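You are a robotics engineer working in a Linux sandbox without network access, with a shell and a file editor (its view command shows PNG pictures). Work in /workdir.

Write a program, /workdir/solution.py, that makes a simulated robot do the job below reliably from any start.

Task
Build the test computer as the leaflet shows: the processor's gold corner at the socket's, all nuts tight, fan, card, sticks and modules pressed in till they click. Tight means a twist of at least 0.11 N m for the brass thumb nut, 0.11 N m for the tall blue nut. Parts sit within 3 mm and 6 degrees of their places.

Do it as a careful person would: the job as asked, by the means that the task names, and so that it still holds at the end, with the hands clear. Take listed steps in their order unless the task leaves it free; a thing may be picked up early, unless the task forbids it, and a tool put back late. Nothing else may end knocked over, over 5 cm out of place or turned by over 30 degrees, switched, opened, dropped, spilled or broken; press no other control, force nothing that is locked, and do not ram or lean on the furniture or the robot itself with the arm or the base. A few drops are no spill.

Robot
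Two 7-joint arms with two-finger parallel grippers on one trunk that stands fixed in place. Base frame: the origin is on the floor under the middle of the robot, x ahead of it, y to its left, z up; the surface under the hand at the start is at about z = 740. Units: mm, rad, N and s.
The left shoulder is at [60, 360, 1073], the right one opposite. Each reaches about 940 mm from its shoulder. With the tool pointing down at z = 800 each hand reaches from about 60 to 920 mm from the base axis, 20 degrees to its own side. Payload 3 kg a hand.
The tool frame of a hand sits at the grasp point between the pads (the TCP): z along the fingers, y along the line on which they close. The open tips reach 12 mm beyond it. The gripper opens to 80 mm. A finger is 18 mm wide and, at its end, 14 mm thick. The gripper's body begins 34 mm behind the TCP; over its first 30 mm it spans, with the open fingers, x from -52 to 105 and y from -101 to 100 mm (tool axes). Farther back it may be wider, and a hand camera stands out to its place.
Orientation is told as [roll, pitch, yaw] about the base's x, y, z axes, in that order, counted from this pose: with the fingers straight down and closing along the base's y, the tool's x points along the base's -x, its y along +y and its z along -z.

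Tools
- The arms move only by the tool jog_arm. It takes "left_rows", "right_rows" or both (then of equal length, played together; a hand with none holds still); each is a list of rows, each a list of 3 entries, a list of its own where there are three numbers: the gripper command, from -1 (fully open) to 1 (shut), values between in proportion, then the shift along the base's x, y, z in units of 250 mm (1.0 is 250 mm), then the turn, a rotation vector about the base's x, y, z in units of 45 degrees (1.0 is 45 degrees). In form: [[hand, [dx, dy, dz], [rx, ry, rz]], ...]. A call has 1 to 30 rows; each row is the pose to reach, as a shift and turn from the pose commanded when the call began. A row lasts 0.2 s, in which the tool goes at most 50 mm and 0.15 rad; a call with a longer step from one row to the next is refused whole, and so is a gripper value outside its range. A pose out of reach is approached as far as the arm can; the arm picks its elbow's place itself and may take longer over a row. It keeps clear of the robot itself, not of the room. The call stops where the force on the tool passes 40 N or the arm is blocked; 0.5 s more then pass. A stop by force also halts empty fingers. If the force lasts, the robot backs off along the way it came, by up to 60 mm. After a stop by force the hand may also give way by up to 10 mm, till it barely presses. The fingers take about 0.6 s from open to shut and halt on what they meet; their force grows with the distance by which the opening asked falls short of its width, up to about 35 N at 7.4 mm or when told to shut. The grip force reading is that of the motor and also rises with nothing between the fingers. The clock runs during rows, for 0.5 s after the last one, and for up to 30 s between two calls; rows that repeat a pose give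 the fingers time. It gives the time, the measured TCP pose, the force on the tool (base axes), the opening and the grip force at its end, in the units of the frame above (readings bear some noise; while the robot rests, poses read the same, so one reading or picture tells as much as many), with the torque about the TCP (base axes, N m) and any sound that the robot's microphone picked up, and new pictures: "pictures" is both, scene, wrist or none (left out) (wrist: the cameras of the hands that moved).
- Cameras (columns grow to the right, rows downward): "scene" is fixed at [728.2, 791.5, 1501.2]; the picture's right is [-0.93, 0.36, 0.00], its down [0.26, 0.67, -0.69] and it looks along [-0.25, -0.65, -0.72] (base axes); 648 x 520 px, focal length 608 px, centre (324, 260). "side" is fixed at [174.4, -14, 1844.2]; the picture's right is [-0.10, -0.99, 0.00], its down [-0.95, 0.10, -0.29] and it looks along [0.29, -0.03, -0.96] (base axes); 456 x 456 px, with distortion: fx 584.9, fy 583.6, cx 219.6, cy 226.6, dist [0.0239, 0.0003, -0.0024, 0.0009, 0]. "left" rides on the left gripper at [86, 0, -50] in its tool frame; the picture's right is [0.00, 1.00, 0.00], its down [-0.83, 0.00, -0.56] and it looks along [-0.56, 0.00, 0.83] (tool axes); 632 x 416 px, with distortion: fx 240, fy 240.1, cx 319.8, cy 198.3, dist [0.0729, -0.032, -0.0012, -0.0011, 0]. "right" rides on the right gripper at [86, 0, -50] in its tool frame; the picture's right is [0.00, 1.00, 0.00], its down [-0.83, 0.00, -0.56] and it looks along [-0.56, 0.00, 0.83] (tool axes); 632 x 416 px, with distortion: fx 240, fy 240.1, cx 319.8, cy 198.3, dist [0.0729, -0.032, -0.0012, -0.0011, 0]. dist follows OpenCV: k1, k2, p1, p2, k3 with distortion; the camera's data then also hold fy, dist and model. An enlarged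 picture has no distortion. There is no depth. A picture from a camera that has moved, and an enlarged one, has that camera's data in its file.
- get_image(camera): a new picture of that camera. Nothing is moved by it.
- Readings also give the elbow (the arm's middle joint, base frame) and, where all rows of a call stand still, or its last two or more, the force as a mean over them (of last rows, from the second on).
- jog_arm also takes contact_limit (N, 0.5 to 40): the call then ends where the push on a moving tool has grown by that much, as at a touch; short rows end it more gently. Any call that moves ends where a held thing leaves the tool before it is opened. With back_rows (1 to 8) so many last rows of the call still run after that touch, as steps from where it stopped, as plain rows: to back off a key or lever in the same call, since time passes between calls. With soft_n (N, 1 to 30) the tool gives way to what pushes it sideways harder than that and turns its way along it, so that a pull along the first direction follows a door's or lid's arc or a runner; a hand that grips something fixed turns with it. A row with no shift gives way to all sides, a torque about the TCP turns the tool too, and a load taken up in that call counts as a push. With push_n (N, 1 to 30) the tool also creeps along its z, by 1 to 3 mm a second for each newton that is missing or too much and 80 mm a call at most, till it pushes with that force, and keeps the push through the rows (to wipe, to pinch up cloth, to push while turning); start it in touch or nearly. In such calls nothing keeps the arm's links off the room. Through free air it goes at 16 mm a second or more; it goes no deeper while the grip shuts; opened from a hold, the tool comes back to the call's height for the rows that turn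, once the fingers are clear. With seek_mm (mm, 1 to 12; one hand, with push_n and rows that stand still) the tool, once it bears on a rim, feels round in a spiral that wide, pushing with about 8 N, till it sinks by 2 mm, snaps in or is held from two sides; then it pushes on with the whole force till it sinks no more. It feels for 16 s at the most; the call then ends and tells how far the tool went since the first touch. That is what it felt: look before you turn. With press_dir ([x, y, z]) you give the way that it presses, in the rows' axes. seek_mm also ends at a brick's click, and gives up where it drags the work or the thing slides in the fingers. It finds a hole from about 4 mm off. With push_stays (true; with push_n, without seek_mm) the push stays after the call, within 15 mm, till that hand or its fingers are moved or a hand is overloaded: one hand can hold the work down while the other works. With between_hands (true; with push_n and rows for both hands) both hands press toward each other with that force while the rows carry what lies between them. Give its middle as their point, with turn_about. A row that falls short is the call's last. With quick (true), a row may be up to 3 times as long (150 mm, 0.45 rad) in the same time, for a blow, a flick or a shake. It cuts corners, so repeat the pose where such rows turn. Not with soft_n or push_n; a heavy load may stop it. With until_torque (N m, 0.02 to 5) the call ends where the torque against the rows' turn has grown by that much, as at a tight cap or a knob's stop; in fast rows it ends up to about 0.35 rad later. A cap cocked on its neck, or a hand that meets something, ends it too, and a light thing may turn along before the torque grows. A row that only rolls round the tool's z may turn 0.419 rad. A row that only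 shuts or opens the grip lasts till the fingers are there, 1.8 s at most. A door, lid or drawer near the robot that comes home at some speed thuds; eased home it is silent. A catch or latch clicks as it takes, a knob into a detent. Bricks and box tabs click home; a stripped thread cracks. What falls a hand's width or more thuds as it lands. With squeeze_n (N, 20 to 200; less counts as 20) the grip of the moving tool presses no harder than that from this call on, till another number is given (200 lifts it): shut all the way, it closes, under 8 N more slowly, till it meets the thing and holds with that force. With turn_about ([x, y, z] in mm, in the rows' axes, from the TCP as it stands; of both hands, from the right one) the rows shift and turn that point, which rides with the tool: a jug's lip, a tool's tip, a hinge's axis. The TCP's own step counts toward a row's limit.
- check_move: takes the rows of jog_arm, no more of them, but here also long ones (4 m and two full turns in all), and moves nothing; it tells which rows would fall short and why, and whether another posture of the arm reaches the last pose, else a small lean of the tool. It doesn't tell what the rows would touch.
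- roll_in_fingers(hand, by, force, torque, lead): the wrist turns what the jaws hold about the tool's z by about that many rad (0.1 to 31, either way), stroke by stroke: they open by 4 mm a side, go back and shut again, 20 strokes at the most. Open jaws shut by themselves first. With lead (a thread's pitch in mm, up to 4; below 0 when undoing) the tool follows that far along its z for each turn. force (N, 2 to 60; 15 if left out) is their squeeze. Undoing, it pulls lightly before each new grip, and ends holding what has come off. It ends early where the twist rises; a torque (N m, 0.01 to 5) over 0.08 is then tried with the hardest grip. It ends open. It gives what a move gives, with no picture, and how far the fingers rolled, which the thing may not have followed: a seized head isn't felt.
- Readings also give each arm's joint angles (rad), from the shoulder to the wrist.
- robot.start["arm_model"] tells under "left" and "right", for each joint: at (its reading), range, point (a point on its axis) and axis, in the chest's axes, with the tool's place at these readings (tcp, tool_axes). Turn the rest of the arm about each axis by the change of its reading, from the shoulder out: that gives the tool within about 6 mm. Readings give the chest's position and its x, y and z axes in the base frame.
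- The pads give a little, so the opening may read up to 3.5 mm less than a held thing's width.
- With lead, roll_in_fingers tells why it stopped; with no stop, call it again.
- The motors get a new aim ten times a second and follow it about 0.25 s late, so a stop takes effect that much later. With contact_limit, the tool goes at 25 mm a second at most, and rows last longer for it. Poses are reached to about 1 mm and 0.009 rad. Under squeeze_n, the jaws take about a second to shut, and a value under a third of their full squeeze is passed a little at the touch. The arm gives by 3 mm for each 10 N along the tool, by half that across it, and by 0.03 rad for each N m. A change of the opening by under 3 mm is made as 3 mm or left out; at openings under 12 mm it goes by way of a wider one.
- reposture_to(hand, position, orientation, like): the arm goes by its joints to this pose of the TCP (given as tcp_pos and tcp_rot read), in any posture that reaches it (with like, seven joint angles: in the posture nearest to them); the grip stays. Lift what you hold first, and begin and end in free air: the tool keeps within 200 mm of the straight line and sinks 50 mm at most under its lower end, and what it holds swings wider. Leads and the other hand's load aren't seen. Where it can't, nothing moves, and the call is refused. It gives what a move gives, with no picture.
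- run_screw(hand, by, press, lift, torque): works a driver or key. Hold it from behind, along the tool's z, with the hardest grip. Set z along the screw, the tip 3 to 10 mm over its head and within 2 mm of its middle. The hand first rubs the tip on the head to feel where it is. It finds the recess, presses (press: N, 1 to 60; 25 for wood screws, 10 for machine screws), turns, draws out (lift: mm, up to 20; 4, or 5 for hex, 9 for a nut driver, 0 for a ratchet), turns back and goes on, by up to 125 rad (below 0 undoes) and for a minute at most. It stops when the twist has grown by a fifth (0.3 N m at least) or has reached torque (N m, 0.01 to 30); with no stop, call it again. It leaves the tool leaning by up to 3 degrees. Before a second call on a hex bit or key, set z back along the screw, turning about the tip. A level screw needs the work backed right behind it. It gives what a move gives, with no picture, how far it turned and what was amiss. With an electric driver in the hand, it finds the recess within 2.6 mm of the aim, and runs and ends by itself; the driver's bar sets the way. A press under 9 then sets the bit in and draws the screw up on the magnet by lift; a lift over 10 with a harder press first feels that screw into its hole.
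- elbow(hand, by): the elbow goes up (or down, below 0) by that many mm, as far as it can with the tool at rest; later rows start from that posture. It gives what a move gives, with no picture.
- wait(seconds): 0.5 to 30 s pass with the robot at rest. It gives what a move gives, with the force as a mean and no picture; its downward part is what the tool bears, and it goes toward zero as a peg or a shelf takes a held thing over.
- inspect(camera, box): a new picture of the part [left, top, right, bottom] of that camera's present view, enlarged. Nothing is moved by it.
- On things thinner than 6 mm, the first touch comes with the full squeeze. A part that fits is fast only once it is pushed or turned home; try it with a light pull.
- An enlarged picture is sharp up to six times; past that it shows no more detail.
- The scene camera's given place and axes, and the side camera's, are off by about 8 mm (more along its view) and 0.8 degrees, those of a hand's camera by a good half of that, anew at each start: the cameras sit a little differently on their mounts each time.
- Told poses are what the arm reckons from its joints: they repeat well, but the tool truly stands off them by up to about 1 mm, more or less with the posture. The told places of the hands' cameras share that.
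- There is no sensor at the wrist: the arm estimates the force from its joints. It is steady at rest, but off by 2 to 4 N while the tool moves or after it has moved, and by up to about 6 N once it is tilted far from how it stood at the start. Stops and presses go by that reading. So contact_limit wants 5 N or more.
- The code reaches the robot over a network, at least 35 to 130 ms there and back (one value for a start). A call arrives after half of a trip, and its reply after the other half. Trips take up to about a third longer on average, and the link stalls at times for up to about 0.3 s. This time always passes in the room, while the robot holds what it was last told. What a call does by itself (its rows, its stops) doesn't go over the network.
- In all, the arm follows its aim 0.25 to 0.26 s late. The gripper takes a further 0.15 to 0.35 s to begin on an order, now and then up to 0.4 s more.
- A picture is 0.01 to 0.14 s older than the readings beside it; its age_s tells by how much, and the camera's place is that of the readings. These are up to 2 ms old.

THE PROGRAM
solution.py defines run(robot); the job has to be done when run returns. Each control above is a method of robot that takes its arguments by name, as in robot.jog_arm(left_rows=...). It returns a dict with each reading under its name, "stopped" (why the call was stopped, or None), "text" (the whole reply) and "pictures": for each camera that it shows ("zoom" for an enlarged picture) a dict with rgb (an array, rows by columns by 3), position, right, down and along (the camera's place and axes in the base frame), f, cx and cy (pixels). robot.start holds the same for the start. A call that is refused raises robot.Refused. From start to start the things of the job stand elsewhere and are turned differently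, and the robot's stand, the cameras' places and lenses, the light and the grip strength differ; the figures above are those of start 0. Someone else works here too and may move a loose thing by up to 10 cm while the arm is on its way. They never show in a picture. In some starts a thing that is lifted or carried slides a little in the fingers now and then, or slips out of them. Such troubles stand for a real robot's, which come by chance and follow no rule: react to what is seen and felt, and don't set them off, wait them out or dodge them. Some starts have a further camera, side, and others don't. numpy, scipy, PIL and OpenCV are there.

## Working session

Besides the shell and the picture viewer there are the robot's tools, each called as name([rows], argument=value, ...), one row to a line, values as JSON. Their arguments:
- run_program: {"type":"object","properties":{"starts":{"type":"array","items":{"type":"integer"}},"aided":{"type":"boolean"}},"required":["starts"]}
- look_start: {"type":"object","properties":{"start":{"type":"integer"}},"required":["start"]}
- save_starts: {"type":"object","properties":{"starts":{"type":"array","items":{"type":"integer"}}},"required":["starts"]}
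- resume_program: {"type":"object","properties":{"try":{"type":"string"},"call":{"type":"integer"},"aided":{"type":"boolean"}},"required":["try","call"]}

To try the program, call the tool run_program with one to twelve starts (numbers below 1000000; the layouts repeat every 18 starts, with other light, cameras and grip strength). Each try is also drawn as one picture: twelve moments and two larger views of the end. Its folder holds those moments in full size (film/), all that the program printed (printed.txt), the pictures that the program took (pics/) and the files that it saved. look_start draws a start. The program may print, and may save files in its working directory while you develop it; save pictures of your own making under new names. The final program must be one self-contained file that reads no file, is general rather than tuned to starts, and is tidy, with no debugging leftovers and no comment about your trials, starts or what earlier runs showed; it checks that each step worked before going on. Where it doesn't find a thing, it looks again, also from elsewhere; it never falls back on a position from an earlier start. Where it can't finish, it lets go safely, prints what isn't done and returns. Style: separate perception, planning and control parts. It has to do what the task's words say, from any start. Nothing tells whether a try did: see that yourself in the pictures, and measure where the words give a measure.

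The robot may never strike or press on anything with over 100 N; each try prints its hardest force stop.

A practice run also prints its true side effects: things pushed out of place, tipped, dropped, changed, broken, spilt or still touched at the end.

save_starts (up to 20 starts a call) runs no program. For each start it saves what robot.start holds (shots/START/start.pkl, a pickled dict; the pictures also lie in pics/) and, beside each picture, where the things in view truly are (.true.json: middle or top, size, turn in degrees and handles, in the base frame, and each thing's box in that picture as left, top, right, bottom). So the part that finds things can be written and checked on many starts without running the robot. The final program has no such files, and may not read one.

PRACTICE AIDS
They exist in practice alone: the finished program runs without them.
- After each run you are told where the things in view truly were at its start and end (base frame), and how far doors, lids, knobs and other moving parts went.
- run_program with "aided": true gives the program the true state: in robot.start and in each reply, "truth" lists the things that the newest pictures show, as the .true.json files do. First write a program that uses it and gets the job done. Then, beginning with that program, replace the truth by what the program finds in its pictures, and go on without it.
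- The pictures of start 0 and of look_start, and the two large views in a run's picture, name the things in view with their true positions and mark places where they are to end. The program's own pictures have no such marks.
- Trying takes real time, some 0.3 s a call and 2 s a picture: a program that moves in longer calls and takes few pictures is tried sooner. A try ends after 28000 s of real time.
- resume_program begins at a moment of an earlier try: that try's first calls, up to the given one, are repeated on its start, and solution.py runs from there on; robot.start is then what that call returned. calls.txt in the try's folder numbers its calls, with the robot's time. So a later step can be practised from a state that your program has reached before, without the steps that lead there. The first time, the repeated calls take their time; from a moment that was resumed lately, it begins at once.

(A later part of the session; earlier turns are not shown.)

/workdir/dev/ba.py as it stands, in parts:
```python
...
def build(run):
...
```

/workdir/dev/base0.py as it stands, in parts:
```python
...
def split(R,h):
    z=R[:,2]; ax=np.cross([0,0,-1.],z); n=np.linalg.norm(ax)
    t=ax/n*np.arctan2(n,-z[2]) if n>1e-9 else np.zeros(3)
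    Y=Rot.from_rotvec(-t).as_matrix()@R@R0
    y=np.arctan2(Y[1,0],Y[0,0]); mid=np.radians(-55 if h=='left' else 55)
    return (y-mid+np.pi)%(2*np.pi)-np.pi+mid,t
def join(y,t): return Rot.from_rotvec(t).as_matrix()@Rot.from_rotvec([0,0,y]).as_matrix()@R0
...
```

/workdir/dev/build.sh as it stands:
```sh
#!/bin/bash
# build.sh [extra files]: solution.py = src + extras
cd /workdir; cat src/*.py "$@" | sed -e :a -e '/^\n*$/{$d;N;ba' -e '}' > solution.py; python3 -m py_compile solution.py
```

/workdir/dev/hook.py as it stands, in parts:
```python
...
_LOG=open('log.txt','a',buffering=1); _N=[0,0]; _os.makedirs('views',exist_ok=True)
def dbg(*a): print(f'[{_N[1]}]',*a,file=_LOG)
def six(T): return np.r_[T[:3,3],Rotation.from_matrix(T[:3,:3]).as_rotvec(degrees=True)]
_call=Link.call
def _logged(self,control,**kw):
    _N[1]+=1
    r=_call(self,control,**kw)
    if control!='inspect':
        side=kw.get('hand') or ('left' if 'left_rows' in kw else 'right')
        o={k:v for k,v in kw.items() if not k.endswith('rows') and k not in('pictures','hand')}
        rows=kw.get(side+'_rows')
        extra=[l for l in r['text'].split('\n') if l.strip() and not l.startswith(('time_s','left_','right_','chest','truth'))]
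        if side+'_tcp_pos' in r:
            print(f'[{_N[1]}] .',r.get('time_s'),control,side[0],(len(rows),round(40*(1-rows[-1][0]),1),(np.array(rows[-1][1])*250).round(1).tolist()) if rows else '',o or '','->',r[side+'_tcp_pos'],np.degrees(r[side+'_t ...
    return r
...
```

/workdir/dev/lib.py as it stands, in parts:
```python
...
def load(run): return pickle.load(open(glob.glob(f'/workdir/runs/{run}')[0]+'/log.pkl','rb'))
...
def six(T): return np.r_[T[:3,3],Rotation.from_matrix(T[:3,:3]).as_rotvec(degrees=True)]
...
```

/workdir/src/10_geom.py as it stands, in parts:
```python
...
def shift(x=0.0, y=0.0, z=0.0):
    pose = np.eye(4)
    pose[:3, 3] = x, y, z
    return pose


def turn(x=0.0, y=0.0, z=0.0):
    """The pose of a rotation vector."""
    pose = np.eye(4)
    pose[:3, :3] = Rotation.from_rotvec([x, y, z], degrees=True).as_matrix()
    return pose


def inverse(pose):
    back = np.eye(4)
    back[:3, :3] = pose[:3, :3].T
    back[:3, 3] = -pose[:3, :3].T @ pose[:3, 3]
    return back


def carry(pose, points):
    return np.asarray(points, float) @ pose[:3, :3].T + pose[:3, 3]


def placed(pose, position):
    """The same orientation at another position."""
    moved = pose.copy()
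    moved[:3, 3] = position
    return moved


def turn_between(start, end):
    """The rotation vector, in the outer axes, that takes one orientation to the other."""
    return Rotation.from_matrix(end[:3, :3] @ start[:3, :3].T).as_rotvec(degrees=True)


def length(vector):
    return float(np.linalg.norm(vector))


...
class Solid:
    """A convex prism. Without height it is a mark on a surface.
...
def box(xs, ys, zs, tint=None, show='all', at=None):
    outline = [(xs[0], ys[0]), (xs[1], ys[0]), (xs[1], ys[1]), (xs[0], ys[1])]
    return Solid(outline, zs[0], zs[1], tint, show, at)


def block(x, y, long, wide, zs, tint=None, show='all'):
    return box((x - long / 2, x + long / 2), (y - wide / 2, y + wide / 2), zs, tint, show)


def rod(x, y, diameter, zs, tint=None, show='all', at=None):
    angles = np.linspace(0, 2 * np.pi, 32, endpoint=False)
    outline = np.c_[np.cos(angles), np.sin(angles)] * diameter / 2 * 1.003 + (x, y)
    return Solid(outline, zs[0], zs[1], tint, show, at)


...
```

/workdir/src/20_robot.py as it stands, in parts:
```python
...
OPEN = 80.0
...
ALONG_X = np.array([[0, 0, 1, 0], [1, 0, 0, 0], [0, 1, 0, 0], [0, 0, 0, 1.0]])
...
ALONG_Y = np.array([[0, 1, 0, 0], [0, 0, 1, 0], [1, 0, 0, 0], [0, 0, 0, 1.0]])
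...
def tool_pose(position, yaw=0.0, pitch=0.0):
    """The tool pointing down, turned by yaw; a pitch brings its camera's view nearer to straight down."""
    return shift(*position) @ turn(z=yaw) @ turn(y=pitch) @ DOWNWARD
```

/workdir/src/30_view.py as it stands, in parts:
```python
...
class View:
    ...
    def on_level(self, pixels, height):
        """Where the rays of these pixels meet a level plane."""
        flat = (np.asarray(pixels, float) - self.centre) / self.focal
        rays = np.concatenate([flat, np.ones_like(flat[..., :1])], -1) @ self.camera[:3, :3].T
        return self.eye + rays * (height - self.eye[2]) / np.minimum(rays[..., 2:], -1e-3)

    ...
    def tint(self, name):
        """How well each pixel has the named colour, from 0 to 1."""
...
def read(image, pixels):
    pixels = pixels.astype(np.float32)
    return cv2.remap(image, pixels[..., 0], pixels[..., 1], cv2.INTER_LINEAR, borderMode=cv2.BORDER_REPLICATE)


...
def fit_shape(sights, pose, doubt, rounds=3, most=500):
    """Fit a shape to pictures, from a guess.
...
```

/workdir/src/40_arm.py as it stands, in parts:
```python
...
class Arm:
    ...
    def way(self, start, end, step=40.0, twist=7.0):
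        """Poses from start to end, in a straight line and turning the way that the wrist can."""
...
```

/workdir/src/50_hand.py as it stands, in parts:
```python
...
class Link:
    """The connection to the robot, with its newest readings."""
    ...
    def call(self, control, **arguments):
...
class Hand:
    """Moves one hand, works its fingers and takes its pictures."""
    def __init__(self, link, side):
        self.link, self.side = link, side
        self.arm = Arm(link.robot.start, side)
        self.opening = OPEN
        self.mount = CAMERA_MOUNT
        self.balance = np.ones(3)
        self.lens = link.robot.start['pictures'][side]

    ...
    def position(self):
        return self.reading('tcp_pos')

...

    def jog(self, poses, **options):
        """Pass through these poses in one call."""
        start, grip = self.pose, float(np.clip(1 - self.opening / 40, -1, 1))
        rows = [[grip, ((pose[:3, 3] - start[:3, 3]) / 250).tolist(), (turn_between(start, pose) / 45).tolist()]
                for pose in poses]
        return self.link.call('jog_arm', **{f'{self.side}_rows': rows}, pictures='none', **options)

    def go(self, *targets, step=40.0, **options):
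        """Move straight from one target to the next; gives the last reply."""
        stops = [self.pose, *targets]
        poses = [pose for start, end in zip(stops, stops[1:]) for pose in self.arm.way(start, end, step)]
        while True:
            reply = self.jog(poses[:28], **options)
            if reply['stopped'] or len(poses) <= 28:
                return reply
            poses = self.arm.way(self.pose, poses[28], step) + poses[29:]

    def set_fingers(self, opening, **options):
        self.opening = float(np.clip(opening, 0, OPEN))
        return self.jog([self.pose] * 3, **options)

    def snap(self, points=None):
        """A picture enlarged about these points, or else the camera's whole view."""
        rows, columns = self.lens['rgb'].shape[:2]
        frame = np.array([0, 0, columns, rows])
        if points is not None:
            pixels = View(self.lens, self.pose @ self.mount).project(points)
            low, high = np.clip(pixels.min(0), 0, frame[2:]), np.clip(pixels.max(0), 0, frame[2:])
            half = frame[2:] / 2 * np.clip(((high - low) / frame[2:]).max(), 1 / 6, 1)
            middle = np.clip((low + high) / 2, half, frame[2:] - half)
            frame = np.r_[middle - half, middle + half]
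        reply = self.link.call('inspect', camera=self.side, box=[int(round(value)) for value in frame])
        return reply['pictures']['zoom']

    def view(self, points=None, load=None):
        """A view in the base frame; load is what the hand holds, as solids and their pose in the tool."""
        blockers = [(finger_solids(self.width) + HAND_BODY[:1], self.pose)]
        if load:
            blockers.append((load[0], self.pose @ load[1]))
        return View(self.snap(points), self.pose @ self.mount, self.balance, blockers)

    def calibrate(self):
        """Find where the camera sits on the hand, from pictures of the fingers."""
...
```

View /workdir/v/a.png

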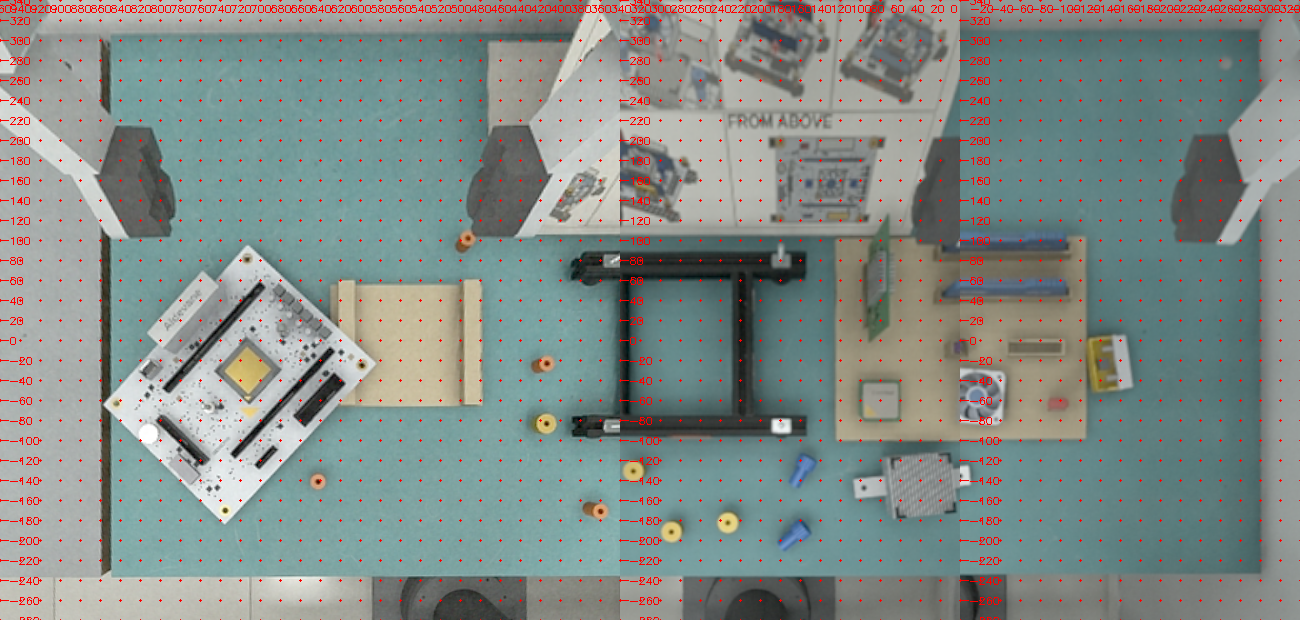

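```bash
cd /workdir; cat > src/22_parts.py <<'E'
# ---------------------------------------------------------------------------
# Shapes: the parts and the bench
#
# Each part is drawn as it sits in the finished computer: x away from the frame's
# label, z up, the origin in the middle of its underside.
# ---------------------------------------------------------------------------

def chamfered(long, wide, corner):
    x, y = long / 2, wide / 2
    return [(corner - x, -y), (x - corner, -y), (x, corner - y), (x, y - corner),
            (x - corner, y), (corner - x, y), (-x, y - corner), (-x, corner - y)]


def lying(pose, solids):
    """This orientation, raised so that the solids rest on the level of the origin."""
    return shift(z=-min(carry(pose, solid.corners)[:, 2].min() for solid in solids)) @ pose


class Kind:
    """What is known of a sort of part.

    tint is the colour that gives it away and turns the yaws at which it looks and fits the same
    (None: any). Each grip gives the tool's yaw, the TCP's place and the part's width there.
    lies are the other ways in which it may come to rest.
    """

    def __init__(self, name, solids, tint, grips, turns=(0,), lies=()):
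        self.name, self.solids, self.tint, self.grips, self.turns = name, solids, tint, grips, turns
        self.bodies = [solid for solid in solids if not solid.flat]
        self.corners = np.vstack([solid.corners for solid in self.bodies])
        self.middle = (self.corners.min(0) + self.corners.max(0)) / 2
        self.radius = np.linalg.norm(self.corners - self.middle, axis=1).max()
        self.rests = [np.eye(4)] + [lying(pose @ shift(*-self.middle), self.bodies) for pose in lies]


CORNER_STUDS = [(x, y) for x in (76, -76) for y in (96, -96)]
RAIL_TOP, FRAME_STUD_TOP, SPACER_HEIGHT = 28.0, 53.5, 14.0
BOARD_TOP, SOCKET_FLOOR, BOARD_STUD_TOP = 1.6, 5.6, 31.4
SOCKET = (0, -18)
SINK_STUDS = [(0, 32), (0, -68)]
SINK_EAR_TOP, SINK_TOP = 7.5, 25.5

FRAME = Kind('frame', [block(x, 0, 19.4, 240, (8, 27.6), 'dark', 'outline') for x in (-76, 76)]
             + [block(0, y, 132.6, 19.4, (8, 27.6), 'dark', 'outline') for y in (-59.7, 59.7)]
             + [block(x, y, 11.4, 15.9, (RAIL_TOP, RAIL_TOP), 'light') for x, y in CORNER_STUDS]
             + [rod(x, y, 5, (RAIL_TOP, FRAME_STUD_TOP), None, 'outline') for x, y in CORNER_STUDS]
             + [rod(x, y, 18, (0, 8), None, 'none') for x, y in CORNER_STUDS], 'dark', [], (0, 180))

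BOARD = Kind('mainboard', [
    block(0, 0, 170, 212, (0.2, BOARD_TOP), 'light', 'outline'),
    block(74.5, -18, 20.4, 75.5, (BOARD_TOP, 28.3)),
    *[rod(x, y, size, (BOARD_TOP, BOARD_TOP)) for x, y in CORNER_STUDS for size in (6.1, 10.9)],
    *[block(x, -18, 6.9, 139, (BOARD_TOP, 8.6), 'dark', 'outline') for x in (46, -46)],
    block(0.6, 74, 61.6, 8, (BOARD_TOP, 11.5), 'dark', 'outline'),
    block(-70, 29.9, 6.9, 25.5, (BOARD_TOP, 8.6), 'dark', 'outline'),
    block(-70, -44, 15.4, 56.2, (BOARD_TOP, 12.6), 'dark', 'outline'),
    block(70, 45.9, 10.5, 18.2, (BOARD_TOP, 11.5), None, 'outline'),
    block(*SOCKET, 46, 46, (BOARD_TOP, SOCKET_FLOOR), 'dark', 'outline'),
    block(*SOCKET, 32.1, 32.1, (SOCKET_FLOOR, SOCKET_FLOOR), 'gold'),
    Solid([(-17.5, 14.6), (-32.3, 14.6), (-32.3, -0.2)], BOARD_TOP, BOARD_TOP, 'gold'),
    block(-19.9, 94, 29.9, 13.9, (BOARD_TOP, 6.4)), rod(30, 94, 19.4, (BOARD_TOP, 4.4), None, 'outline'),
    block(0, -90, 70, 20, (BOARD_TOP, 10), None, 'none'),
    *[rod(x, y, 10, (BOARD_TOP, 13.1), None, 'none') for x, y in SINK_STUDS],
    *[rod(x, y, 5, (13.1, BOARD_STUD_TOP), None, 'none') for x, y in SINK_STUDS],
], 'light', [(yaw, (74.5, -10, 25), 20.4) for yaw in (-90, 90)])

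SPACER = Kind('spacer', [rod(0, 0, 13.9, (0, SPACER_HEIGHT), 'orange', 'outline'),
                         rod(0, 0, 5.9, (SPACER_HEIGHT, SPACER_HEIGHT))],
              'orange', [(0, (0, 0, 14), 14)], None, [turn(y=90)])

BRASS_NUT = Kind('brass nut', [rod(0, 0, 13.4, (0, 3.7), 'gold', 'outline'), rod(0, 0, 18.5, (3.7, 14.8), 'gold', 'outline'),
                               rod(0, 0, 5.6, (14.8, 14.8))], 'gold', [(0, (0, 0, 15), 18.5)], None, [turn(y=90)])

BLUE_NUT = Kind('blue nut', [rod(0, 0, 13, (0, 20), 'blue', 'outline'), rod(0, 0, 18.6, (20, 31), 'blue', 'outline'),
                             rod(0, 0, 5.6, (31, 31)), rod(0, 0, 5.6, (0, 0), at=turn(x=180))],
                'blue', [(0, (0, 0, 30), 18.6)], None, [turn(y=82), turn(y=180)])

PROCESSOR = Kind('processor', [Solid([(-19.9, -19.9), (19.9, -19.9), (19.9, 19.9), (-14, 19.9), (-19.9, 14)], 0, 1.6,
                                     'green', 'outline'),
                               Solid(chamfered(33, 33, 1.7), 1.6, 4.4, 'light', 'outline'),
                               Solid([(-14.6, 14.6), (-14.6, 2.9), (-2.9, 14.6)], 4.4, 4.4, 'gold')],
                 'green', [(yaw, (0, 0, 11), 40) for yaw in (0, 90, -90, 180)])

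SINK = Kind('heat sink', [
    block(0, 0, 56.2, 58.2, (3.5, SINK_TOP), 'grey', 'outline'), block(0, 0, 18.1, 118.2, (3.5, SINK_EAR_TOP), 'grey'),
    block(0, 0, 34, 34, (0, 3.5), None, 'none'),
    *[rod(0, y, 6.1, (SINK_EAR_TOP, SINK_EAR_TOP)) for y in (-50, 50)],
    *[block(x * a, y * b, c, d, (SINK_TOP, 29), 'dark', 'outline') for x in (-1, 1) for y in (-1, 1)
      for a, b, c, d in ((26.7, 22.7, 2.3, 10.3), (22.7, 26.7, 10.3, 2.3))],
], 'grey', [(0, (0, 0, 22), 58.2), (90, (0, 0, 22), 56.2)], (0, 180))

FAN = Kind('fan', [Solid(chamfered(50, 50, 3.2), 0, 14.9, 'grey'), rod(0, 0, 46.8, (14.9, 14.9)),
                   rod(0, 0, 15.4, (14.9, 14.9), 'blue', 'none'),
                   *[rod(x, y, 4.7, (14.9, 14.9), 'dark') for x in (-20, 20) for y in (-20, 20)]],
           'grey', [(yaw, (0, 0, 16), 50) for yaw in (0, 90)], (0, 90, 180, 270))

STICK = Kind('memory stick', [
    Solid([(-63.4, 7), (63.4, 7), (63.4, 30.3), (-63.4, 30.3)], -3.3, 3.3, 'blue', 'outline', ALONG_X),
    Solid([(12, 30.3), (62.6, 30.3), (59.5, 33.4), (14.5, 33.4)], -3.3, 3.3, 'blue', 'outline', ALONG_X),
    Solid([(-28, 30.3), (-62.6, 30.3), (-59.5, 33.4), (-30.5, 33.4)], -3.3, 3.3, 'blue', 'outline', ALONG_X),
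    block(0, 0, 1.3, 133, (0, 7), 'green', 'none'),
], 'blue', [(yaw, (0, 0, 26), 6.6) for yaw in (-90, 90)], lies=[turn(y=90), turn(y=-90)])

CARD = Kind('network card', [
    box((-46, 46), (-0.8, 0.8), (12.5, 62), 'green', 'outline'), box((-16, 16), (-7, 7), (28, 58), 'light', 'outline'),
    box((26.5, 45.4), (-6, -0.8), (21, 36)), box((-28, 28), (-0.8, 0.8), (0, 12.5), None, 'none'),
], 'green', [(yaw, (0, 0, 50), 14) for yaw in (0, 180)], lies=[turn(x=90), turn(x=-90)])

RED = Kind('red module', [Solid(chamfered(8.9, 17.8, 1.8), 10, 40.1, 'red', 'outline'),
                          block(0, 0, 4.5, 12, (0, 10), None, 'none')],
           'red', [(yaw, (0, 0, 36), 17.8) for yaw in (0, 180)], lies=[turn(y=90), turn(y=-90)])

PURPLE = Kind('purple module', [Solid(chamfered(7.8, 21.8, 0.6), 7, 44.9, 'purple', 'outline'),
                                block(0, 0, 1.2, 20, (0, 7), None, 'none')],
              'purple', [(yaw, (0, 0, 42), 21.8) for yaw in (0, 180)], lies=[turn(y=90), turn(y=-90)])

YELLOW = Kind('yellow module', [block(0, 0, 13, 52, (13.5, 37.5), 'gold', 'outline'),
                                block(0, 0, 9.7, 51, (0, 9.9), 'light', 'outline'),
                                block(0, 0, 13, 52, (9.9, 13.5), 'light', 'outline'),
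                                box((20.5, 30.5), (-4.8, 4.8), (6.5, 6.5), 'dark', 'none', turn(y=-90))],
              'gold', [(yaw, (0, 0, 32), 52) for yaw in (0, 180)], lies=[turn(y=90), turn(y=-90)])

# The bench and what is fixed on it, about the middle of the parts tray.
TRAY_TOP, PEDESTAL_TOP = 5.0, 14.0
TRAY = Kind('tray', [block(0, 0, 199, 249, (0, TRAY_TOP), 'tan', 'outline')], 'tan', [], (0, 180))
BENCH_X, BENCH_Y = (-235, 305), (-300, 850)
PEDESTAL = (-61.7, 84.5)
YELLOW_HOLDER = (-12.3, -73.5)
BOARD_REST = (-4.5, 555)
HOLDERS = [block(40.3, -40.3, 10, 141, (5, 15)), block(82.3, -40.3, 10, 141, (5, 15)),
           block(40.5, 92.3, 64, 9, (5, 16)), block(-12.1, 4.6, 12, 28, (5, 16)),
           block(-67.9, -95.4, 9, 17, (5, 14)), block(*YELLOW_HOLDER, 15, 56, (5, 15)),
           block(*PEDESTAL, 30, 30, (5, PEDESTAL_TOP))]
REST = [block(*BOARD_REST, 121, 150, (0, 4))] + [block(BOARD_REST[0], BOARD_REST[1] + y, 121, 16, (4, 16))
                                                 for y in (-60, 60)]
LEAFLET = Solid([(0, 107), (0, 305), (335, 305)], 64, 491, at=ALONG_Y)
WALLS = [box((BENCH_X[1], 900), (-900, 1500), (-300, 1500)), box((-900, 900), (-900, BENCH_Y[0]), (-300, 1500))]
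BENCH_TOP = box(BENCH_X, (BENCH_Y[0], 1500), (-50, 0))


E
python3 - <<'E'
s=open('/workdir/src/50_hand.py').read()
s=s.replace("""        self.opening = OPEN
""","""        self.opening = OPEN
        self.aim = self.pose
""")
a=s.index('    def jog('); b=s.index('    def snap(')
s=s[:a]+'''    def jog(self, poses, **options):
        """Pass through these poses in one call, and keep track of what the arm now aims at."""
        grip = float(np.clip(1 - self.opening / 40, -1, 1))
        rows = [[grip, ((pose[:3, 3] - self.aim[:3, 3]) / 250).tolist(), (turn_between(self.aim, pose) / 45).tolist()]
                for pose in poses]
        reply = self.link.call('jog_arm', **{f'{self.side}_rows': rows}, pictures='none', **options)
        wanted, miss = poses[-1], self.position - poses[-1][:3, 3]
        yielded = reply['stopped'] or {'push_n', 'soft_n'} & set(options)
        if yielded or length(miss) > 3:
            self.aim = self.pose
        else:
            self.aim = placed(turn(*0.25 * turn_between(wanted, self.pose)) @ wanted, wanted[:3, 3] + 0.25 * miss)
        return reply

    def go(self, *targets, step=40.0, **options):
        """Move straight from one target to the next; gives the last reply."""
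        stops = [self.aim, *targets]
        poses = [pose for start, end in zip(stops, stops[1:]) for pose in self.arm.way(start, end, step)]
        while True:
            reply = self.jog(poses[:28], **options)
            if reply['stopped'] or len(poses) <= 28:
                return reply
            poses = self.arm.way(self.aim, poses[28], step) + poses[29:]

    def set_fingers(self, opening, **options):
        self.opening = float(np.clip(opening, 0, OPEN))
        return self.jog([self.aim] * 3, **options)

'''+s[b:]
open('/workdir/src/50_hand.py','w').write(s)
E
cat > dev/x0.py <<'E'
def cam_at(h,P,dist,T):
    cam=placed(T,(0,0,0))@h.mount
    return placed(T,np.array(P)-dist*cam[:3,2]-cam[:3,3])
def fine(h,kind,guess,doubt,tag,load=None,pad=8):
    TAG[0]=tag
    v=h.view(carry(guess,kind.middle+(kind.corners-kind.middle)*(1+pad/kind.radius)),load)
    T,s=fit_shape([(v,kind.solids)],guess,doubt); dbg('fit',tag,six(T),'d',six(inverse(guess)@T),round(s,2)); return T
def inhand(h,kind,G,doubt=(3,.5,3,1,4,1)):
    TAG[0]='inhand'; W=h.pose@G
    v=h.view(carry(W,kind.middle+(kind.corners-kind.middle)*(1+8/kind.radius)))
    C=h.pose; S=[Solid.__new__(Solid) for s in kind.solids]
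    T,s=fit_shape([(v,kind.solids)],W,doubt); G2=inverse(h.pose)@T
    dbg('inhand',kind.name,G[:3,3],'->',G2[:3,3],'rot',turn_between(G,G2),round(s,2)); return G2
def setup(robot,cal=True):
    link=Link(robot); L,R=Hand(link,'left'),Hand(link,'right')
    if cal:
        R.go(tool_pose((560,-300,960),0,15)); R.calibrate(); R.go(tool_pose((450,-330,1050)))
        L.go(tool_pose((600,300,960),0,15)); L.calibrate()
        _pk.dump([(h.mount,h.balance) for h in(L,R)],open('/workdir/dev/cal0.pkl','wb'))
    else:
        for h,c in zip((L,R),_pk.load(open('/workdir/dev/cal0.pkl','rb'))): h.mount,h.balance=c
    return link,L,R
def pick(h,kind,guess,yaw,grip=0,doubt=(3,3,0,0,0,3),over=14,lift=60):
    g=kind.grips[grip]; rel=tool_pose(g[1],g[0]+yaw)
    h.opening=min(80,g[2]+over)
    h.go(placed(h.aim,(*h.position[:2],max(h.position[2],900))),placed(guess@rel,(*(guess@rel)[:2,3],900)),shift(z=65)@guess@rel)
    T=fine(h,kind,guess,doubt,kind.name)
    h.go(shift(z=12)@T@rel); h.go(T@rel,step=5,contact_limit=10)
    h.set_fingers(0); G=inverse(h.pose)@T
    inhand(h,kind,G)
    h.go(shift(z=lift)@h.aim); return G
E
cat > dev/e7.py <<'E'
def run(robot):
    link,L,R=setup(robot)
    L.go(cam_at(L,(625,30,768),230,tool_pose((0,0,0),0,22)))
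    F=fine(L,FRAME,shift(625,30.5,740),(3,3,2,0,0,2),'frame')
    for k,(p,off) in enumerate((((519,255),(0,0)),((687,189),(1.0,0)),((483,198),(0,2.0)))):
        G=pick(L,SPACER,shift(*p,740),0,doubt=(3,3,0,0,0,0))
        stud=F@shift(*CORNER_STUDS[k],RAIL_TOP)
        T=tool_pose(stud[:3,3]+(0,0,14))
        L.go(placed(T,(*T[:2,3],870)),shift(z=50)@T)
        G=inhand(L,SPACER,G,(3,.5,3,0,4,0))
        TAG[0]='stud'; v=L.view(carry(stud,[(-15,-20,0),(15,20,30)]),(SPACER.solids,G))
        F2,s=fit_shape([(v,FRAME.solids)],F,(1.5,1.5,1.5,0,0,0)); dbg('stud',(F2-F)[:3,3],s)
        T=shift(*(F2-F)[:3,3])@shift(*off,0)@T
        L.go(shift(z=29)@T)
        r=L.go(shift(z=1)@T,step=4,contact_limit=6)
        if r['stopped']:
            L.jog([L.aim]*2,push_n=8,seek_mm=4)
            L.go(placed(L.aim,(*L.position[:2],T[2,3]+1)),step=4,contact_limit=6)
        L.set_fingers(30); L.go(shift(z=60)@L.aim)
        fine(L,SPACER,stud,(2,2,4,0,0,0),'placed')
    L.go(tool_pose((560,300,1000)))
    L.go(cam_at(L,(594,414,760),250,tool_pose((0,0,0),40,15)))
    B=fine(L,BOARD,shift(594,414,753.5)@turn(-2.5,6.7,129.8),(3,3,3,2,2,2),'board')
    rel=tool_pose((74.5,-10,25),-90); L.opening=45
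    L.go(shift(z=70)@B@rel); L.go(B@shift(z=20)@rel); L.go(B@rel,step=5,contact_limit=10); link.call('wait',seconds=1)
    L.set_fingers(0); G=inverse(L.pose)@B; G=inhand(L,BOARD,G,(2,2,2,2,2,2))
    L.go(shift(z=60)@L.aim,step=10); link.call('wait',seconds=1); G=inhand(L,BOARD,G,(2,2,2,5,5,2))
    L.go(shift(600,400,860)@inverse(G)); link.call('wait',seconds=1); G=inhand(L,BOARD,G,(2,2,2,5,5,2))
    L.go(shift(630,310,770)@inverse(G)); G=inhand(L,BOARD,G,(2,2,2,5,5,2))
    L.go(shift(630,310,752)@inverse(G),step=3,contact_limit=6); L.set_fingers(45); L.go(shift(z=120)@L.aim)
E
sed -i "s/side=kw.get('hand') or ('left' if 'left_rows' in kw else 'right')/side=kw.get('hand') or ('left' if 'left_rows' in kw else 'right' if 'right_rows' in kw else _S[0]); _S[0]=side/; s/^_call=Link.call/_call=Link.call; _S=['left']/; s/and not l.startswith(('time_s'/and 'joints allow' not in l and not l.startswith(('time_s'/" dev/hook.py
dev/build.sh dev/hook.py dev/x0.py dev/e7.py
```

```text
(no output)
```

run_program(starts=[0], aided=true)

```text
start 0: the program ran to its end; ended at 103 s after 88 calls; force stops 0; side effects: none; picture: runs/011_start0/film.png
truly, at the start (base frame, mm): small mainboard middle [594.0, 414.0, 769.0], turned 40.0 degrees; orange board spacer middle [519.0, 255.0, 747.0], turned 14.0 degrees; orange board spacer middle [687.0, 189.0, 747.0], turned -91.0 degrees; orange board spacer middle [483.0, 198.0, 747.0], turned 45.0 degrees; small processor middle [573.0, -160.0, 757.0], turned -90.0 degrees; heat sink middle [474.0, -277.0, 755.0], turned -102.0 degrees; brass thumb nut middle [549.0, 182.0, 747.0], turned 173.0 degrees; brass thumb nut middle [439.0, 43.0, 747.0], turned -76.0 degrees; brass thumb nut middle [458.0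, 104.0, 747.0], turned 125.0 degrees; brass thumb nut middle [499.0, 10.0, 747.0], turned 23.0 degrees; tall blue nut middle [430.0, -81.0, 749.0], turned -16.0 degrees; tall blue nut middle [448.0, -34.0, 749.0], turned -148.0 degrees; white sink fan middle [564.0, -283.0, 752.0], turned 117.0 degrees; blue memory stick middle [717.0, -285.0, 762.0], turned -90.0 degrees; blue memory stick middle [675.0, -285.0, 762.0], turned -90.0 degrees; green network card middle [675.0, -152.0, 776.0], turned -90.0 degrees
truly, at the end (base frame, mm): small mainboard middle [630.0, 309.0, 772.0], turned -90.0 degrees; orange board spacer middle [701.0, 126.0, 775.0], turned 15.0 degrees; orange board spacer middle [700.0, -66.0, 775.0], turned -92.0 degrees; orange board spacer middle [549.0, 127.0, 775.0], turned 45.0 degrees; small processor middle [573.0, -160.0, 757.0], turned -90.0 degrees; heat sink middle [474.0, -277.0, 755.0], turned -102.0 degrees; brass thumb nut middle [549.0, 182.0, 747.0], turned 173.0 degrees; brass thumb nut middle [439.0, 43.0, 747.0], turned -76.0 degrees; brass thumb nut middle [458.0, 104.0, 747.0], turned 125.0 degrees; brass thumb nut middle [499.0, 10.0, 747.0], turned 23.0 degrees; tall blue nut middle [430.0, -81.0, 749.0], turned -16.0 degrees; tall blue nut middle [448.0, -34.0, 749.0], turned -148.0 degrees; white sink fan middle [564.0, -283.0, 752.0], turned 117.0 degrees; blue memory stick middle [717.0, -285.0, 762.0], turned -90.0 degrees; blue memory stick middle [675.0, -285.0, 762.0], turned -90.0 degrees; green network card middle [675.0, -152.0, 776.0], turned -90.0 degrees
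```

```bash
cd /workdir; grep -v '\] view' runs/011*/log.txt | sed -n '14,$p' | sed 's/jog_arm //; s/  */ /g' | cut -c1-330
```

```text
[20] . 21.8 l (11, 28.0, [-119.5, 219.4, -87.8]) -> [519.8, 254.7, 818.9] [-0.2 0.1 0. ] F [0.3, 1.4, -0.7] T [-0.19, -0.01, -0.06] w 28.5 0.1 
[21] fit spacer [518.88 255.29 740. 0. 0. 0. ] d [-0.12 0.29 0. 0. 0. 0. ] 0.85
[22] . 22.9 l (2, 28.0, [-0.3, 0.4, -53.0]) -> [518.5, 255.0, 766.5] [-0.2 0. -0.1] F [0.0, 2.7, -2.3] T [-0.24, 0.06, -0.05] w 28.5 0.0 
[23] . 24.0 l (3, 28.0, [0.1, 0.1, -12.1]) {'contact_limit': 10} -> [518.4, 255.1, 754.3] [-0.2 0.1 -0.1] F [-0.2, 1.8, -2.3] T [-0.22, -0.02, -0.01] w 28.5 0.1 
[24] . 25.6 l (3, 0.0, [0.0, 0.0, 0.0]) -> [518.5, 255.3, 754.3] [0.1 0. 0. ] F [-0.7, 1.7, -2.2] T [-0.21, -0.05, -0.01] w 12.7 35.0 
[25] inhand spacer [-0.38 -0.04 14.3 ] -> [ 0.28 -0.07 13.44] rot [-0.03 0.27 0.29] 0.64
[26] . 26.6 l (2, 0.0, [0.0, 0.0, 60.0]) -> [518.6, 255.2, 813.7] [0.1 0. 0. ] F [-1.0, 1.1, -1.2] T [-0.26, -0.12, -0.07] w 12.7 34.6 
[27] . 28.7 l (7, 0.0, [182.2, -128.5, 18.1]) -> [701.6, 126.4, 832.8] [ 0.1 -0.1 0. ] F [-0.6, 0.6, -2.3] T [-0.13, 0.02, -0.03] w 12.7 35.1 
[28] inhand spacer [-0.38 -0.04 14.3 ] -> [ 0.24 -0.05 13.46] rot [0. 0.19 0. ] 0.83
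[29] stud [ 0.31 -0.26 -0.17] 0.6536099704343402
[30] . 29.7 l (1, 0.0, [0.1, -0.2, -21.3]) -> [701.1, 126.5, 810.6] [0.1 0. 0. ] F [-0.3, 1.1, -1.7] T [-0.08, 0.06, 0.0] w 12.7 35.0 
[31] . 31.6 l (7, 0.0, [0.0, -0.0, -27.9]) {'contact_limit': 6} -> [701.4, 126.1, 783.2] [ 0.1 -0.1 0. ] F [-1.0, 0.6, -1.9] T [-0.05, -0.14, -0.04] w 12.6 35.0 
[32] . 33.0 l (3, 30.0, [0.0, 0.0, 0.0]) -> [701.4, 126.1, 783.2] [ 0.1 -0.1 0. ] F [-1.0, 0.8, -1.9] T [-0.08, -0.14, -0.04] w 29.6 0.0 
[33] . 33.9 l (2, 30.0, [0.0, 0.0, 60.0]) -> [700.8, 126.5, 842.6] [ 0.1 -0.1 0. ] F [0.2, 0.4, -2.4] T [-0.08, 0.14, -0.06] w 29.6 0.0 
[34] fit placed [700.25 127.08 769.07 0. 0. -0.01] d [-0.62 0.38 0.99 0. 0. 0. ] 0.84
[35] . 36.0 l (7, 28.0, [-14.2, 62.7, -23.9]) -> [687.0, 189.3, 819.8] [ 0.1 -0.1 -0.1] F [0.6, 1.8, -2.1] T [-0.15, 0.1, -0.05] w 29.6 0.1 
[36] fit spacer [686.26 189.68 740. 0. 0. 0. ] d [-0.74 0.68 0. 0. 0. 0. ] 0.74
[37] . 37.0 l (2, 28.0, [-0.7, 0.6, -53.2]) -> [686.6, 189.6, 766.9] [ 0.1 -0.1 0. ] F [-1.0, 1.4, -0.2] T [-0.22, -0.02, -0.03] w 29.6 0.1 
[38] . 38.6 l (3, 28.0, [-0.1, 0.0, -12.2]) {'contact_limit': 10} -> [686.7, 190.1, 759.6] [-0.5 -0.5 -0.2] F [0.1, 2.5, 0.2] T [-0.27, 0.05, -0.09] w 29.6 0.0 stopped in row 3 (left hand): the force on the tool changed by as much as was asked; the commanded pose now lies on the row's line, as far along as the tool got
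[39] . 40.3 l (3, 0.0, [0.0, 0.0, 0.0]) -> [686.2, 190.3, 759.4] [-0.2 0. 0.3] F [-0.5, 2.2, 0.6] T [-0.27, 0.07, 0.11] w 13.0 35.4 
[40] inhand spacer [-0.06 -0.57 19.4 ] -> [ 0.34 -0.12 18.8 ] rot [0.49 0.16 0.8 ] 0.67
[41] . 41.4 l (2, 0.0, [0.0, 0.0, 60.0]) -> [685.5, 189.9, 818.5] [-0.1 0.1 0.3] F [0.5, 0.3, -1.6] T [-0.08, -0.07, -0.08] w 13.0 34.7 
[42] . 43.7 l (8, 0.0, [14.5, -255.4, 12.8]) -> [700.4, -65.9, 831.3] [ 0. 0. -0.1] F [0.6, 1.9, -2.6] T [-0.24, 0.16, 0.01] w 13.0 35.1 
[43] inhand spacer [-0.06 -0.57 19.4 ] -> [ 0.31 -0.04 18.82] rot [-0. 0.09 -0. ] 0.67
[44] stud [-0.02 -0.5 -0.25] 0.5675705382672517
[45] . 44.7 l (1, 0.0, [1.1, -0.3, -21.1]) -> [701.4, -66.1, 810.3] [ 0. 0.1 -0.1] F [-1.2, 2.9, -2.7] T [-0.22, 0.08, 0.07] w 13.0 35.3 
[46] . 46.8 l (7, 0.0, [0.1, 0.1, -27.9]) {'contact_limit': 6} -> [701.5, -66.1, 787.3] [ 0. 0. -0.1] F [-0.5, 2.2, -0.8] T [-0.36, -0.06, -0.03] w 13.0 34.9 stopped in row 7 (left hand): the force on the tool changed by as much as was asked; the commanded pose now lies on the row's line, as far along as the tool got
[47] . 52.5 l (2, 0.0, [0.0, 0.0, 0.0]) {'push_n': 8, 'seek_mm': 4} -> [699.8, -65.2, 787.1] [ 0. -0.3 0.1] F [0.0, 1.6, -0.5] T [-0.3, 0.05, -0.13] w 13.0 35.0 the left tool went since the first touch: [-1.5, 0.8, -0.1] | stopped in row 2 (left hand): it sank and bears again, or is held from two sides; the commanded pose is now
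[48] . 53.7 l (2, 0.0, [0.0, 0.0, -4.3]) {'contact_limit': 6} -> [700.0, -65.3, 787.1] [ 0. -0.4 0.1] F [0.0, 1.8, -0.8] T [-0.29, 0.02, -0.12] w 13.0 35.3 stopped in row 2 (left hand): the force on the tool changed by as much as was asked; the commanded pose now lies on the row's line, as far along as the tool got
[49] . 55.2 l (3, 30.0, [0.0, 0.0, 0.0]) -> [700.0, -65.3, 787.1] [ 0. -0.4 0.1] F [0.1, 1.7, -0.9] T [-0.29, 0.03, -0.11] w 30.0 0.1 
[50] . 56.2 l (2, 30.0, [0.0, 0.0, 60.0]) -> [699.9, -65.1, 846.3] [ 0. -0.3 0.1] F [-0.1, 2.5, -3.2] T [-0.35, 0.12, 0.06] w 30.0 0.1 
[51] fit placed [699.44 -65.22 769.03 0. 0. -0.01] d [-1.39 0.08 0.95 0. 0. 0. ] 0.83
[52] . 59.6 l (14, 28.0, [-217.0, 263.2, -27.9]) -> [483.3, 197.9, 819.0] [-0.1 -0.2 0.1] F [-1.5, 0.3, -1.9] T [0.02, -0.02, -0.08] w 27.0 0.1 
[53] fit spacer [483.05 198.37 740. 0. 0. 0. ] d [0.05 0.37 0. 0. 0. 0. ] 0.81
[54] . 60.7 l (2, 28.0, [-0.0, 0.4, -53.0]) -> [483.0, 198.1, 766.0] [ 0. -0.1 0.1] F [-0.1, 2.2, -1.2] T [-0.26, 0.09, 0.08] w 27.0 0.1 
[55] . 61.8 l (3, 28.0, [0.0, 0.1, -12.0]) {'contact_limit': 10} -> [483.0, 198.3, 753.9] [ 0. -0.1 0.1] F [-0.3, 2.5, -2.1] T [-0.28, 0.02, -0.06] w 27.0 0.1 
[56] . 63.6 l (3, 0.0, [0.0, 0.0, 0.0]) -> [482.9, 198.3, 753.9] [ 0. -0.1 0.1] F [-0.3, 2.5, -1.9] T [-0.3, 0.02, -0.06] w 13.1 35.2 
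[57] inhand spacer [-0.12 0.07 13.9 ] -> [ 0.59 -0.01 13.22] rot [-0.41 0.09 0.31] 0.64
[58] . 64.8 l (2, 0.0, [0.0, 0.0, 60.0]) -> [482.6, 198.4, 814.2] [0. 0. 0.1] F [-1.2, 0.8, -2.0] T [-0.08, -0.15, -0.05] w 14.0 0.1 
[59] . 66.3 l (4, 0.0, [66.0, -71.6, 18.1]) -> [548.9, 126.7, 832.0] [-0.1 -0.1 0. ] F [0.1, 0.7, -1.5] T [-0.16, 0.14, 0.0] w 13.1 35.1 
[60] inhand spacer [-0.12 0.07 13.9 ] -> [ 0.57 -0.02 13.71] rot [ 0. -0. -0.] 0.63
[61] stud [ 0.32 0.16 -0.35] 0.584073482388136
[62] . 67.3 l (1, 0.0, [0.3, 2.2, -21.3]) -> [549.5, 129.3, 811.2] [-0.1 -0.1 0.1] F [-0.2, 1.2, -0.9] T [-0.29, 0.05, -0.01] w 13.1 35.4 
[63] . 68.5 l (8, 0.0, [-0.1, -0.1, -28.1]) {'contact_limit': 6} -> [549.6, 129.0, 808.1] [ 0. -0.1 0.1] F [-0.6, 1.5, -0.9] T [-0.19, -0.08, 0.01] w 13.1 34.8 stopped in row 3 (left hand): the force on the tool changed by as much as was asked; the commanded pose now lies on the row's line, as far along as the tool got
[64] . 73.3 l (2, 0.0, [0.0, 0.0, 0.0]) {'push_n': 8, 'seek_mm': 4} -> [549.0, 127.9, 782.0] [-0.1 -0.2 -0.1] F [-0.6, 1.6, -0.3] T [-0.29, 0.01, 0.04] w 13.1 34.8 the left tool went since the first touch: [-1.0, -1.2, -26.0] | stopped in row 2 (left hand): it sank and bears again, or is held from two sides; the commanded pose i
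[65] . 74.1 l (1, 0.0, [0.0, 0.0, 0.7]) {'contact_limit': 6} -> [549.0, 127.8, 782.0] [-0.1 -0.2 -0.1] F [-0.4, 1.6, -0.9] T [-0.28, 0.01, 0.03] w 13.1 34.9 
[66] . 75.6 l (3, 30.0, [0.0, 0.0, 0.0]) -> [548.9, 127.5, 783.1] [-0.1 -0.2 -0.1] F [-0.8, 1.3, -1.1] T [-0.3, 0.0, -0.05] w 30.1 0.1 
[67] . 76.6 l (2, 30.0, [0.0, 0.0, 60.0]) -> [548.9, 127.4, 842.4] [-0.1 -0.2 -0.1] F [0.5, 1.4, -2.5] T [-0.2, 0.22, -0.08] w 30.1 0.1 
[68] fit placed [547.96 127.04 768.98 0. 0. -0.01] d [-0.91 0.3 0.89 0. 0. 0. ] 0.84
[69] . 78.4 l (6, 30.0, [11.0, 172.3, 157.4]) -> [560.3, 300.4, 999.9] [-0.3 -0.1 -0.1] F [-0.5, 0.8, -3.1] T [-0.24, 0.1, 0.0] w 30.1 0.1 
[70] . 80.4 l (7, 30.0, [22.4, 111.7, -81.5]) -> [582.3, 411.3, 918.8] [-0.2 15.1 40.3] F [0.0, 0.6, -1.3] T [-0.09, 0.11, 0.0] w 30.1 0.1 
[71] fit board [593.28 413.36 753.74 -2.53 6.66 129.91] d [-0.04 0.98 0.17 -0.04 0.01 0.11] 0.91
[72] . 81.7 l (3, 45.0, [-29.3, 67.3, -75.9]) -> [552.4, 479.4, 843.0] [-4. 4. 39.6] F [-0.3, 1.2, -1.8] T [-0.21, 0.11, -0.02] w 45.1 0.1 
[73] . 82.7 l (2, 45.0, [0.3, 1.9, -50.2]) -> [553.1, 480.9, 792.7] [-3.9 4. 39.7] F [-0.3, -0.6, -1.2] T [0.01, 0.07, -0.02] w 45.1 0.0 
[74] . 84.2 l (5, 45.0, [-0.1, -2.0, -19.9]) {'contact_limit': 10} -> [554.1, 478.7, 772.1] [-3.9 3.9 40.2] F [0.8, 0.6, -0.7] T [-0.18, 0.15, 0.03] w 45.1 0.1 
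[75] . 85.8 wait l {'seconds': 1} -> [553.4, 478.6, 772.9] [-3.9 4. 40.2] F [0.8, 0.1, -0.8] T [-0.13, 0.18, -0.01] w 45.1 0.0 
[76] . 87.3 l (3, 0.0, [0.0, 0.0, 0.0]) -> [553.4, 478.6, 772.9] [-3.9 4. 40.2] F [0.7, 0.1, -0.2] T [-0.25, 0.11, -0.02] w 20.9 35.0 
[77] inhand mainboard [ 10.32 -74.04 25.02] -> [ 10.32 -74.46 24.86] rot [-0.06 0.07 -0.02] 0.81
[78] . 89.2 l (6, 0.0, [0.0, 0.0, 60.0]) -> [553.3, 479.0, 832.5] [-3.9 4.1 40.1] F [-0.9, 2.0, -5.6] T [-0.08, 0.11, 0.03] w 20.9 35.6 
[79] . 90.7 wait l {'seconds': 1} -> [553.3, 479.1, 832.3] [-3.9 4.1 40.1] F [-1.1, 2.1, -5.5] T [-0.07, 0.08, 0.05] w 20.9 35.3 
[80] inhand mainboard [ 10.32 -74.46 24.86] -> [ 10.24 -74.48 24.92] rot [-0.02 -0.02 -0.05] 0.8
[81] . 95.3 l (19, 0.0, [121.1, -88.8, 52.5]) -> [674.5, 390.8, 885.0] [ 0.2 -0.2 -89.7] F [-1.7, 1.7, -5.0] T [-0.21, -0.27, -0.08] w 20.9 34.8 
[82] . 96.9 wait l {'seconds': 1} -> [674.7, 390.5, 885.4] [ 0.1 -0.2 -89.7] F [-1.7, 1.6, -5.3] T [-0.18, -0.28, -0.1] w 20.9 35.2 
[83] inhand mainboard [ 10.24 -74.48 24.92] -> [ 10.17 -74.48 24.96] rot [-0.02 -0.03 -0.06] 0.77
[84] . 98.3 l (4, 0.0, [30.0, -90.2, -90.0]) -> [704.3, 299.6, 795.2] [ 0.2 -0.1 -89.7] F [-0.4, 0.6, -3.5] T [-0.08, -0.23, -0.04] w 20.9 35.0 
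[85] inhand mainboard [ 10.17 -74.48 24.96] -> [ 10.15 -74.48 24.96] rot [-0.05 0.01 0. ] 0.81
[86] . 100.7 l (7, 0.0, [0.1, 0.1, -18.1]) {'contact_limit': 6} -> [705.4, 299.6, 781.2] [ 0. 0. -89.7] F [-0.6, 0.7, -3.9] T [-0.04, -0.23, 0.01] w 20.9 34.5 stopped in row 7 (left hand): the force on the tool changed by as much as was asked; the commanded pose now lies on the row's line, as far along as the tool got
[87] . 102.2 l (3, 45.0, [0.0, 0.0, 0.0]) -> [704.6, 299.9, 781.3] [ 0. 0. -89.7] F [-0.3, 0.8, -0.7] T [-0.04, -0.02, 0.09] w 44.9 0.1 
[88] . 103.3 l (3, 45.0, [0.0, 0.0, 120.0]) -> [704.5, 299.9, 901.4] [ 0. 0. -89.7] F [0.3, 1.2, -2.7] T [-0.14, 0.19, 0.01] w 44.9 0.1 
```

```bash
cd /workdir; python3 - <<'E'
s=open('/workdir/dev/hook.py').read()
a=s.index("            print(f'[{_N[1]}] .'"); b=s.index('    return r\n')
s=s[:a]+'''            x=' | '.join(extra)
            for u,w in(('the force on the tool changed by as much as was asked','TOUCH'),("; the commanded pose now lies on the row's line, as far along as the tool got",''),('; the commanded pose is now the measured one',''),(' (left hand)',''),(' (right hand)',''),('stopped in ',''),('tool went since the first touch','went'),('it sank and bears again, or is held from two sides','SANK/HELD')): x=x.replace(u,w)
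            f=lambda v,n=1:' '.join(f'{t:.{n}f}' for t in v)
            print(f'[{_N[1]}]',side[0],'' if rows else control,f'{len(rows)}r g{40*(1-rows[-1][0]):.0f}' if rows else '',' '.join(f'{k[:7]}={v}' for k,v in o.items()),'>',f(r[side+'_tcp_pos']),'|',f(np.degrees(r[side+'_tcp_rot'])),'| F',f(r[side+'_ft_force'],0),'T',f(r[side+'_wrist_torque'],2),'w',r[side+'_grip_width'],round(r[side+'_grip_force']),x[:400],file=_LOG)
'''+s[b:]
s=s.replace("def dbg(*a): print(f'[{_N[1]}]',*a,file=_LOG)","def dbg(*a): print(' '.join(' '.join(map(str,(f'[{_N[1]}]',*a))).split()),file=_LOG)")
open('/workdir/dev/hook.py','w').write(s)
s=open('/workdir/src/50_hand.py').read()
s=s.replace("self.lens = link.robot.start['pictures'][side]","self.lens = link.robot.start['pictures'].get(side) or link.call('get_image', camera=side)['pictures'][side]")
open('/workdir/src/50_hand.py','w').write(s)
s=open('/workdir/dev/x0.py').read()
s=s.replace("link=Link(robot); L,R","if 'arm_model' not in robot.start:\n        s0=_pk.load(open('/workdir/shots/0/start.pkl','rb')); robot.start={**s0,**robot.start,'pictures':s0['pictures']}\n    link=Link(robot); L,R")
open('/workdir/dev/x0.py','w').write(s)
E
sed -i 's/rod(0, 0, 13.9, (0, SPACER_HEIGHT)/rod(0, 0, 14.0, (0, SPACER_HEIGHT)/' src/22_parts.py
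cat > dev/e8.py <<'E'
def run(robot):
    link,L,R=setup(robot,False)
    L.go(tool_pose((540,400,1000),0,15)); v=L.view()
    n,lab,st,cen=cv2.connectedComponentsWithStats((v.tint('orange')>.5).astype('u1'))
    P=[v.on_level(c,748) for c,s in zip(cen[1:],st[1:]) if s[4]>40]; P=[p for p in P if 200<p[1]<580]; dbg(P)
    F=shift(625,30.3,740)
    G=pick(L,SPACER,shift(*P[0][:2],740),0,doubt=(3,3,0,0,0,0))
    T=tool_pose((F@shift(*CORNER_STUDS[3],RAIL_TOP))[:3,3]+(0,0,14.5))
    L.go(placed(T,(*T[:2,3],870)),shift(z=29)@T); L.go(T,step=4,contact_limit=6); L.set_fingers(30); L.go(shift(z=80)@L.aim)
    L.go(tool_pose((640,70,940),-90,15))
    F=fine(L,FRAME,F,(2,2,2,.3,.3,1),'frame')
    B=shift(630,309.5,756); rel=tool_pose((74.5,-10,26),-90); L.opening=45
    L.go(shift(z=110)@B@rel); B=fine(L,BOARD,B,(3,3,3,2,2,2),'board')
    L.go(B@shift(z=20)@rel); L.go(B@rel,step=5,contact_limit=10)
    L.set_fingers(0); G=inverse(L.pose)@B
    goal=F@shift(z=42)
    L.go(shift(z=70)@L.aim,shift(z=30)@goal@inverse(G),step=20); G=inhand(L,BOARD,G,(2,2,2,2,2,2))
    L.go(shift(z=14)@goal@inverse(G)); dbg('err',six(inverse(goal)@L.pose@G)); L.view()
    r=L.go(shift(z=-1)@goal@inverse(G),step=2,contact_limit=6); dbg('err',six(inverse(goal)@L.pose@G))
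    if (L.pose@G)[2,3]>goal[2,3]+2:
        L.jog([L.aim]*2,push_n=8,seek_mm=3); dbg('err',six(inverse(goal)@L.pose@G))
    L.set_fingers(45); L.go(shift(z=90)@L.aim)
    B=fine(L,BOARD,goal,(2,2,4,2,2,1),'board on')
    for k,p in((3,(499,10)),(2,(458,104))):
        G=pick(L,BRASS_NUT,shift(*p,740),0,doubt=(3,3,0,0,0,0))
        T=tool_pose(carry(B,(*CORNER_STUDS[k],BOARD_TOP+15)))
        L.go(placed(T,(*T[:2,3],870)),shift(z=14)@T); L.go(T,step=2,contact_limit=6)
        L.jog([L.aim]*2,push_n=5)
        if k==3:
            for i in range(3): link.call('roll_in_fingers',hand='left',by=6.3,lead=0.8,force=20,torque=0.2); L.aim=L.pose; L.opening=L.width
        else:
            for i in range(6):
                L.opening=0
                L.go(L.aim@turn(z=90),push_n=4,until_torque=0.2); L.set_fingers(27); L.go(L.aim@turn(z=-90)); L.set_fingers(0)
        L.set_fingers(32); L.go(shift(z=60)@L.aim)
        fine(L,BRASS_NUT,B@shift(*CORNER_STUDS[k],BOARD_TOP+2),(2,2,6,0,0,0),'nut')
E
dev/build.sh dev/hook.py dev/x0.py dev/e8.py
```

```text
(no output)
```

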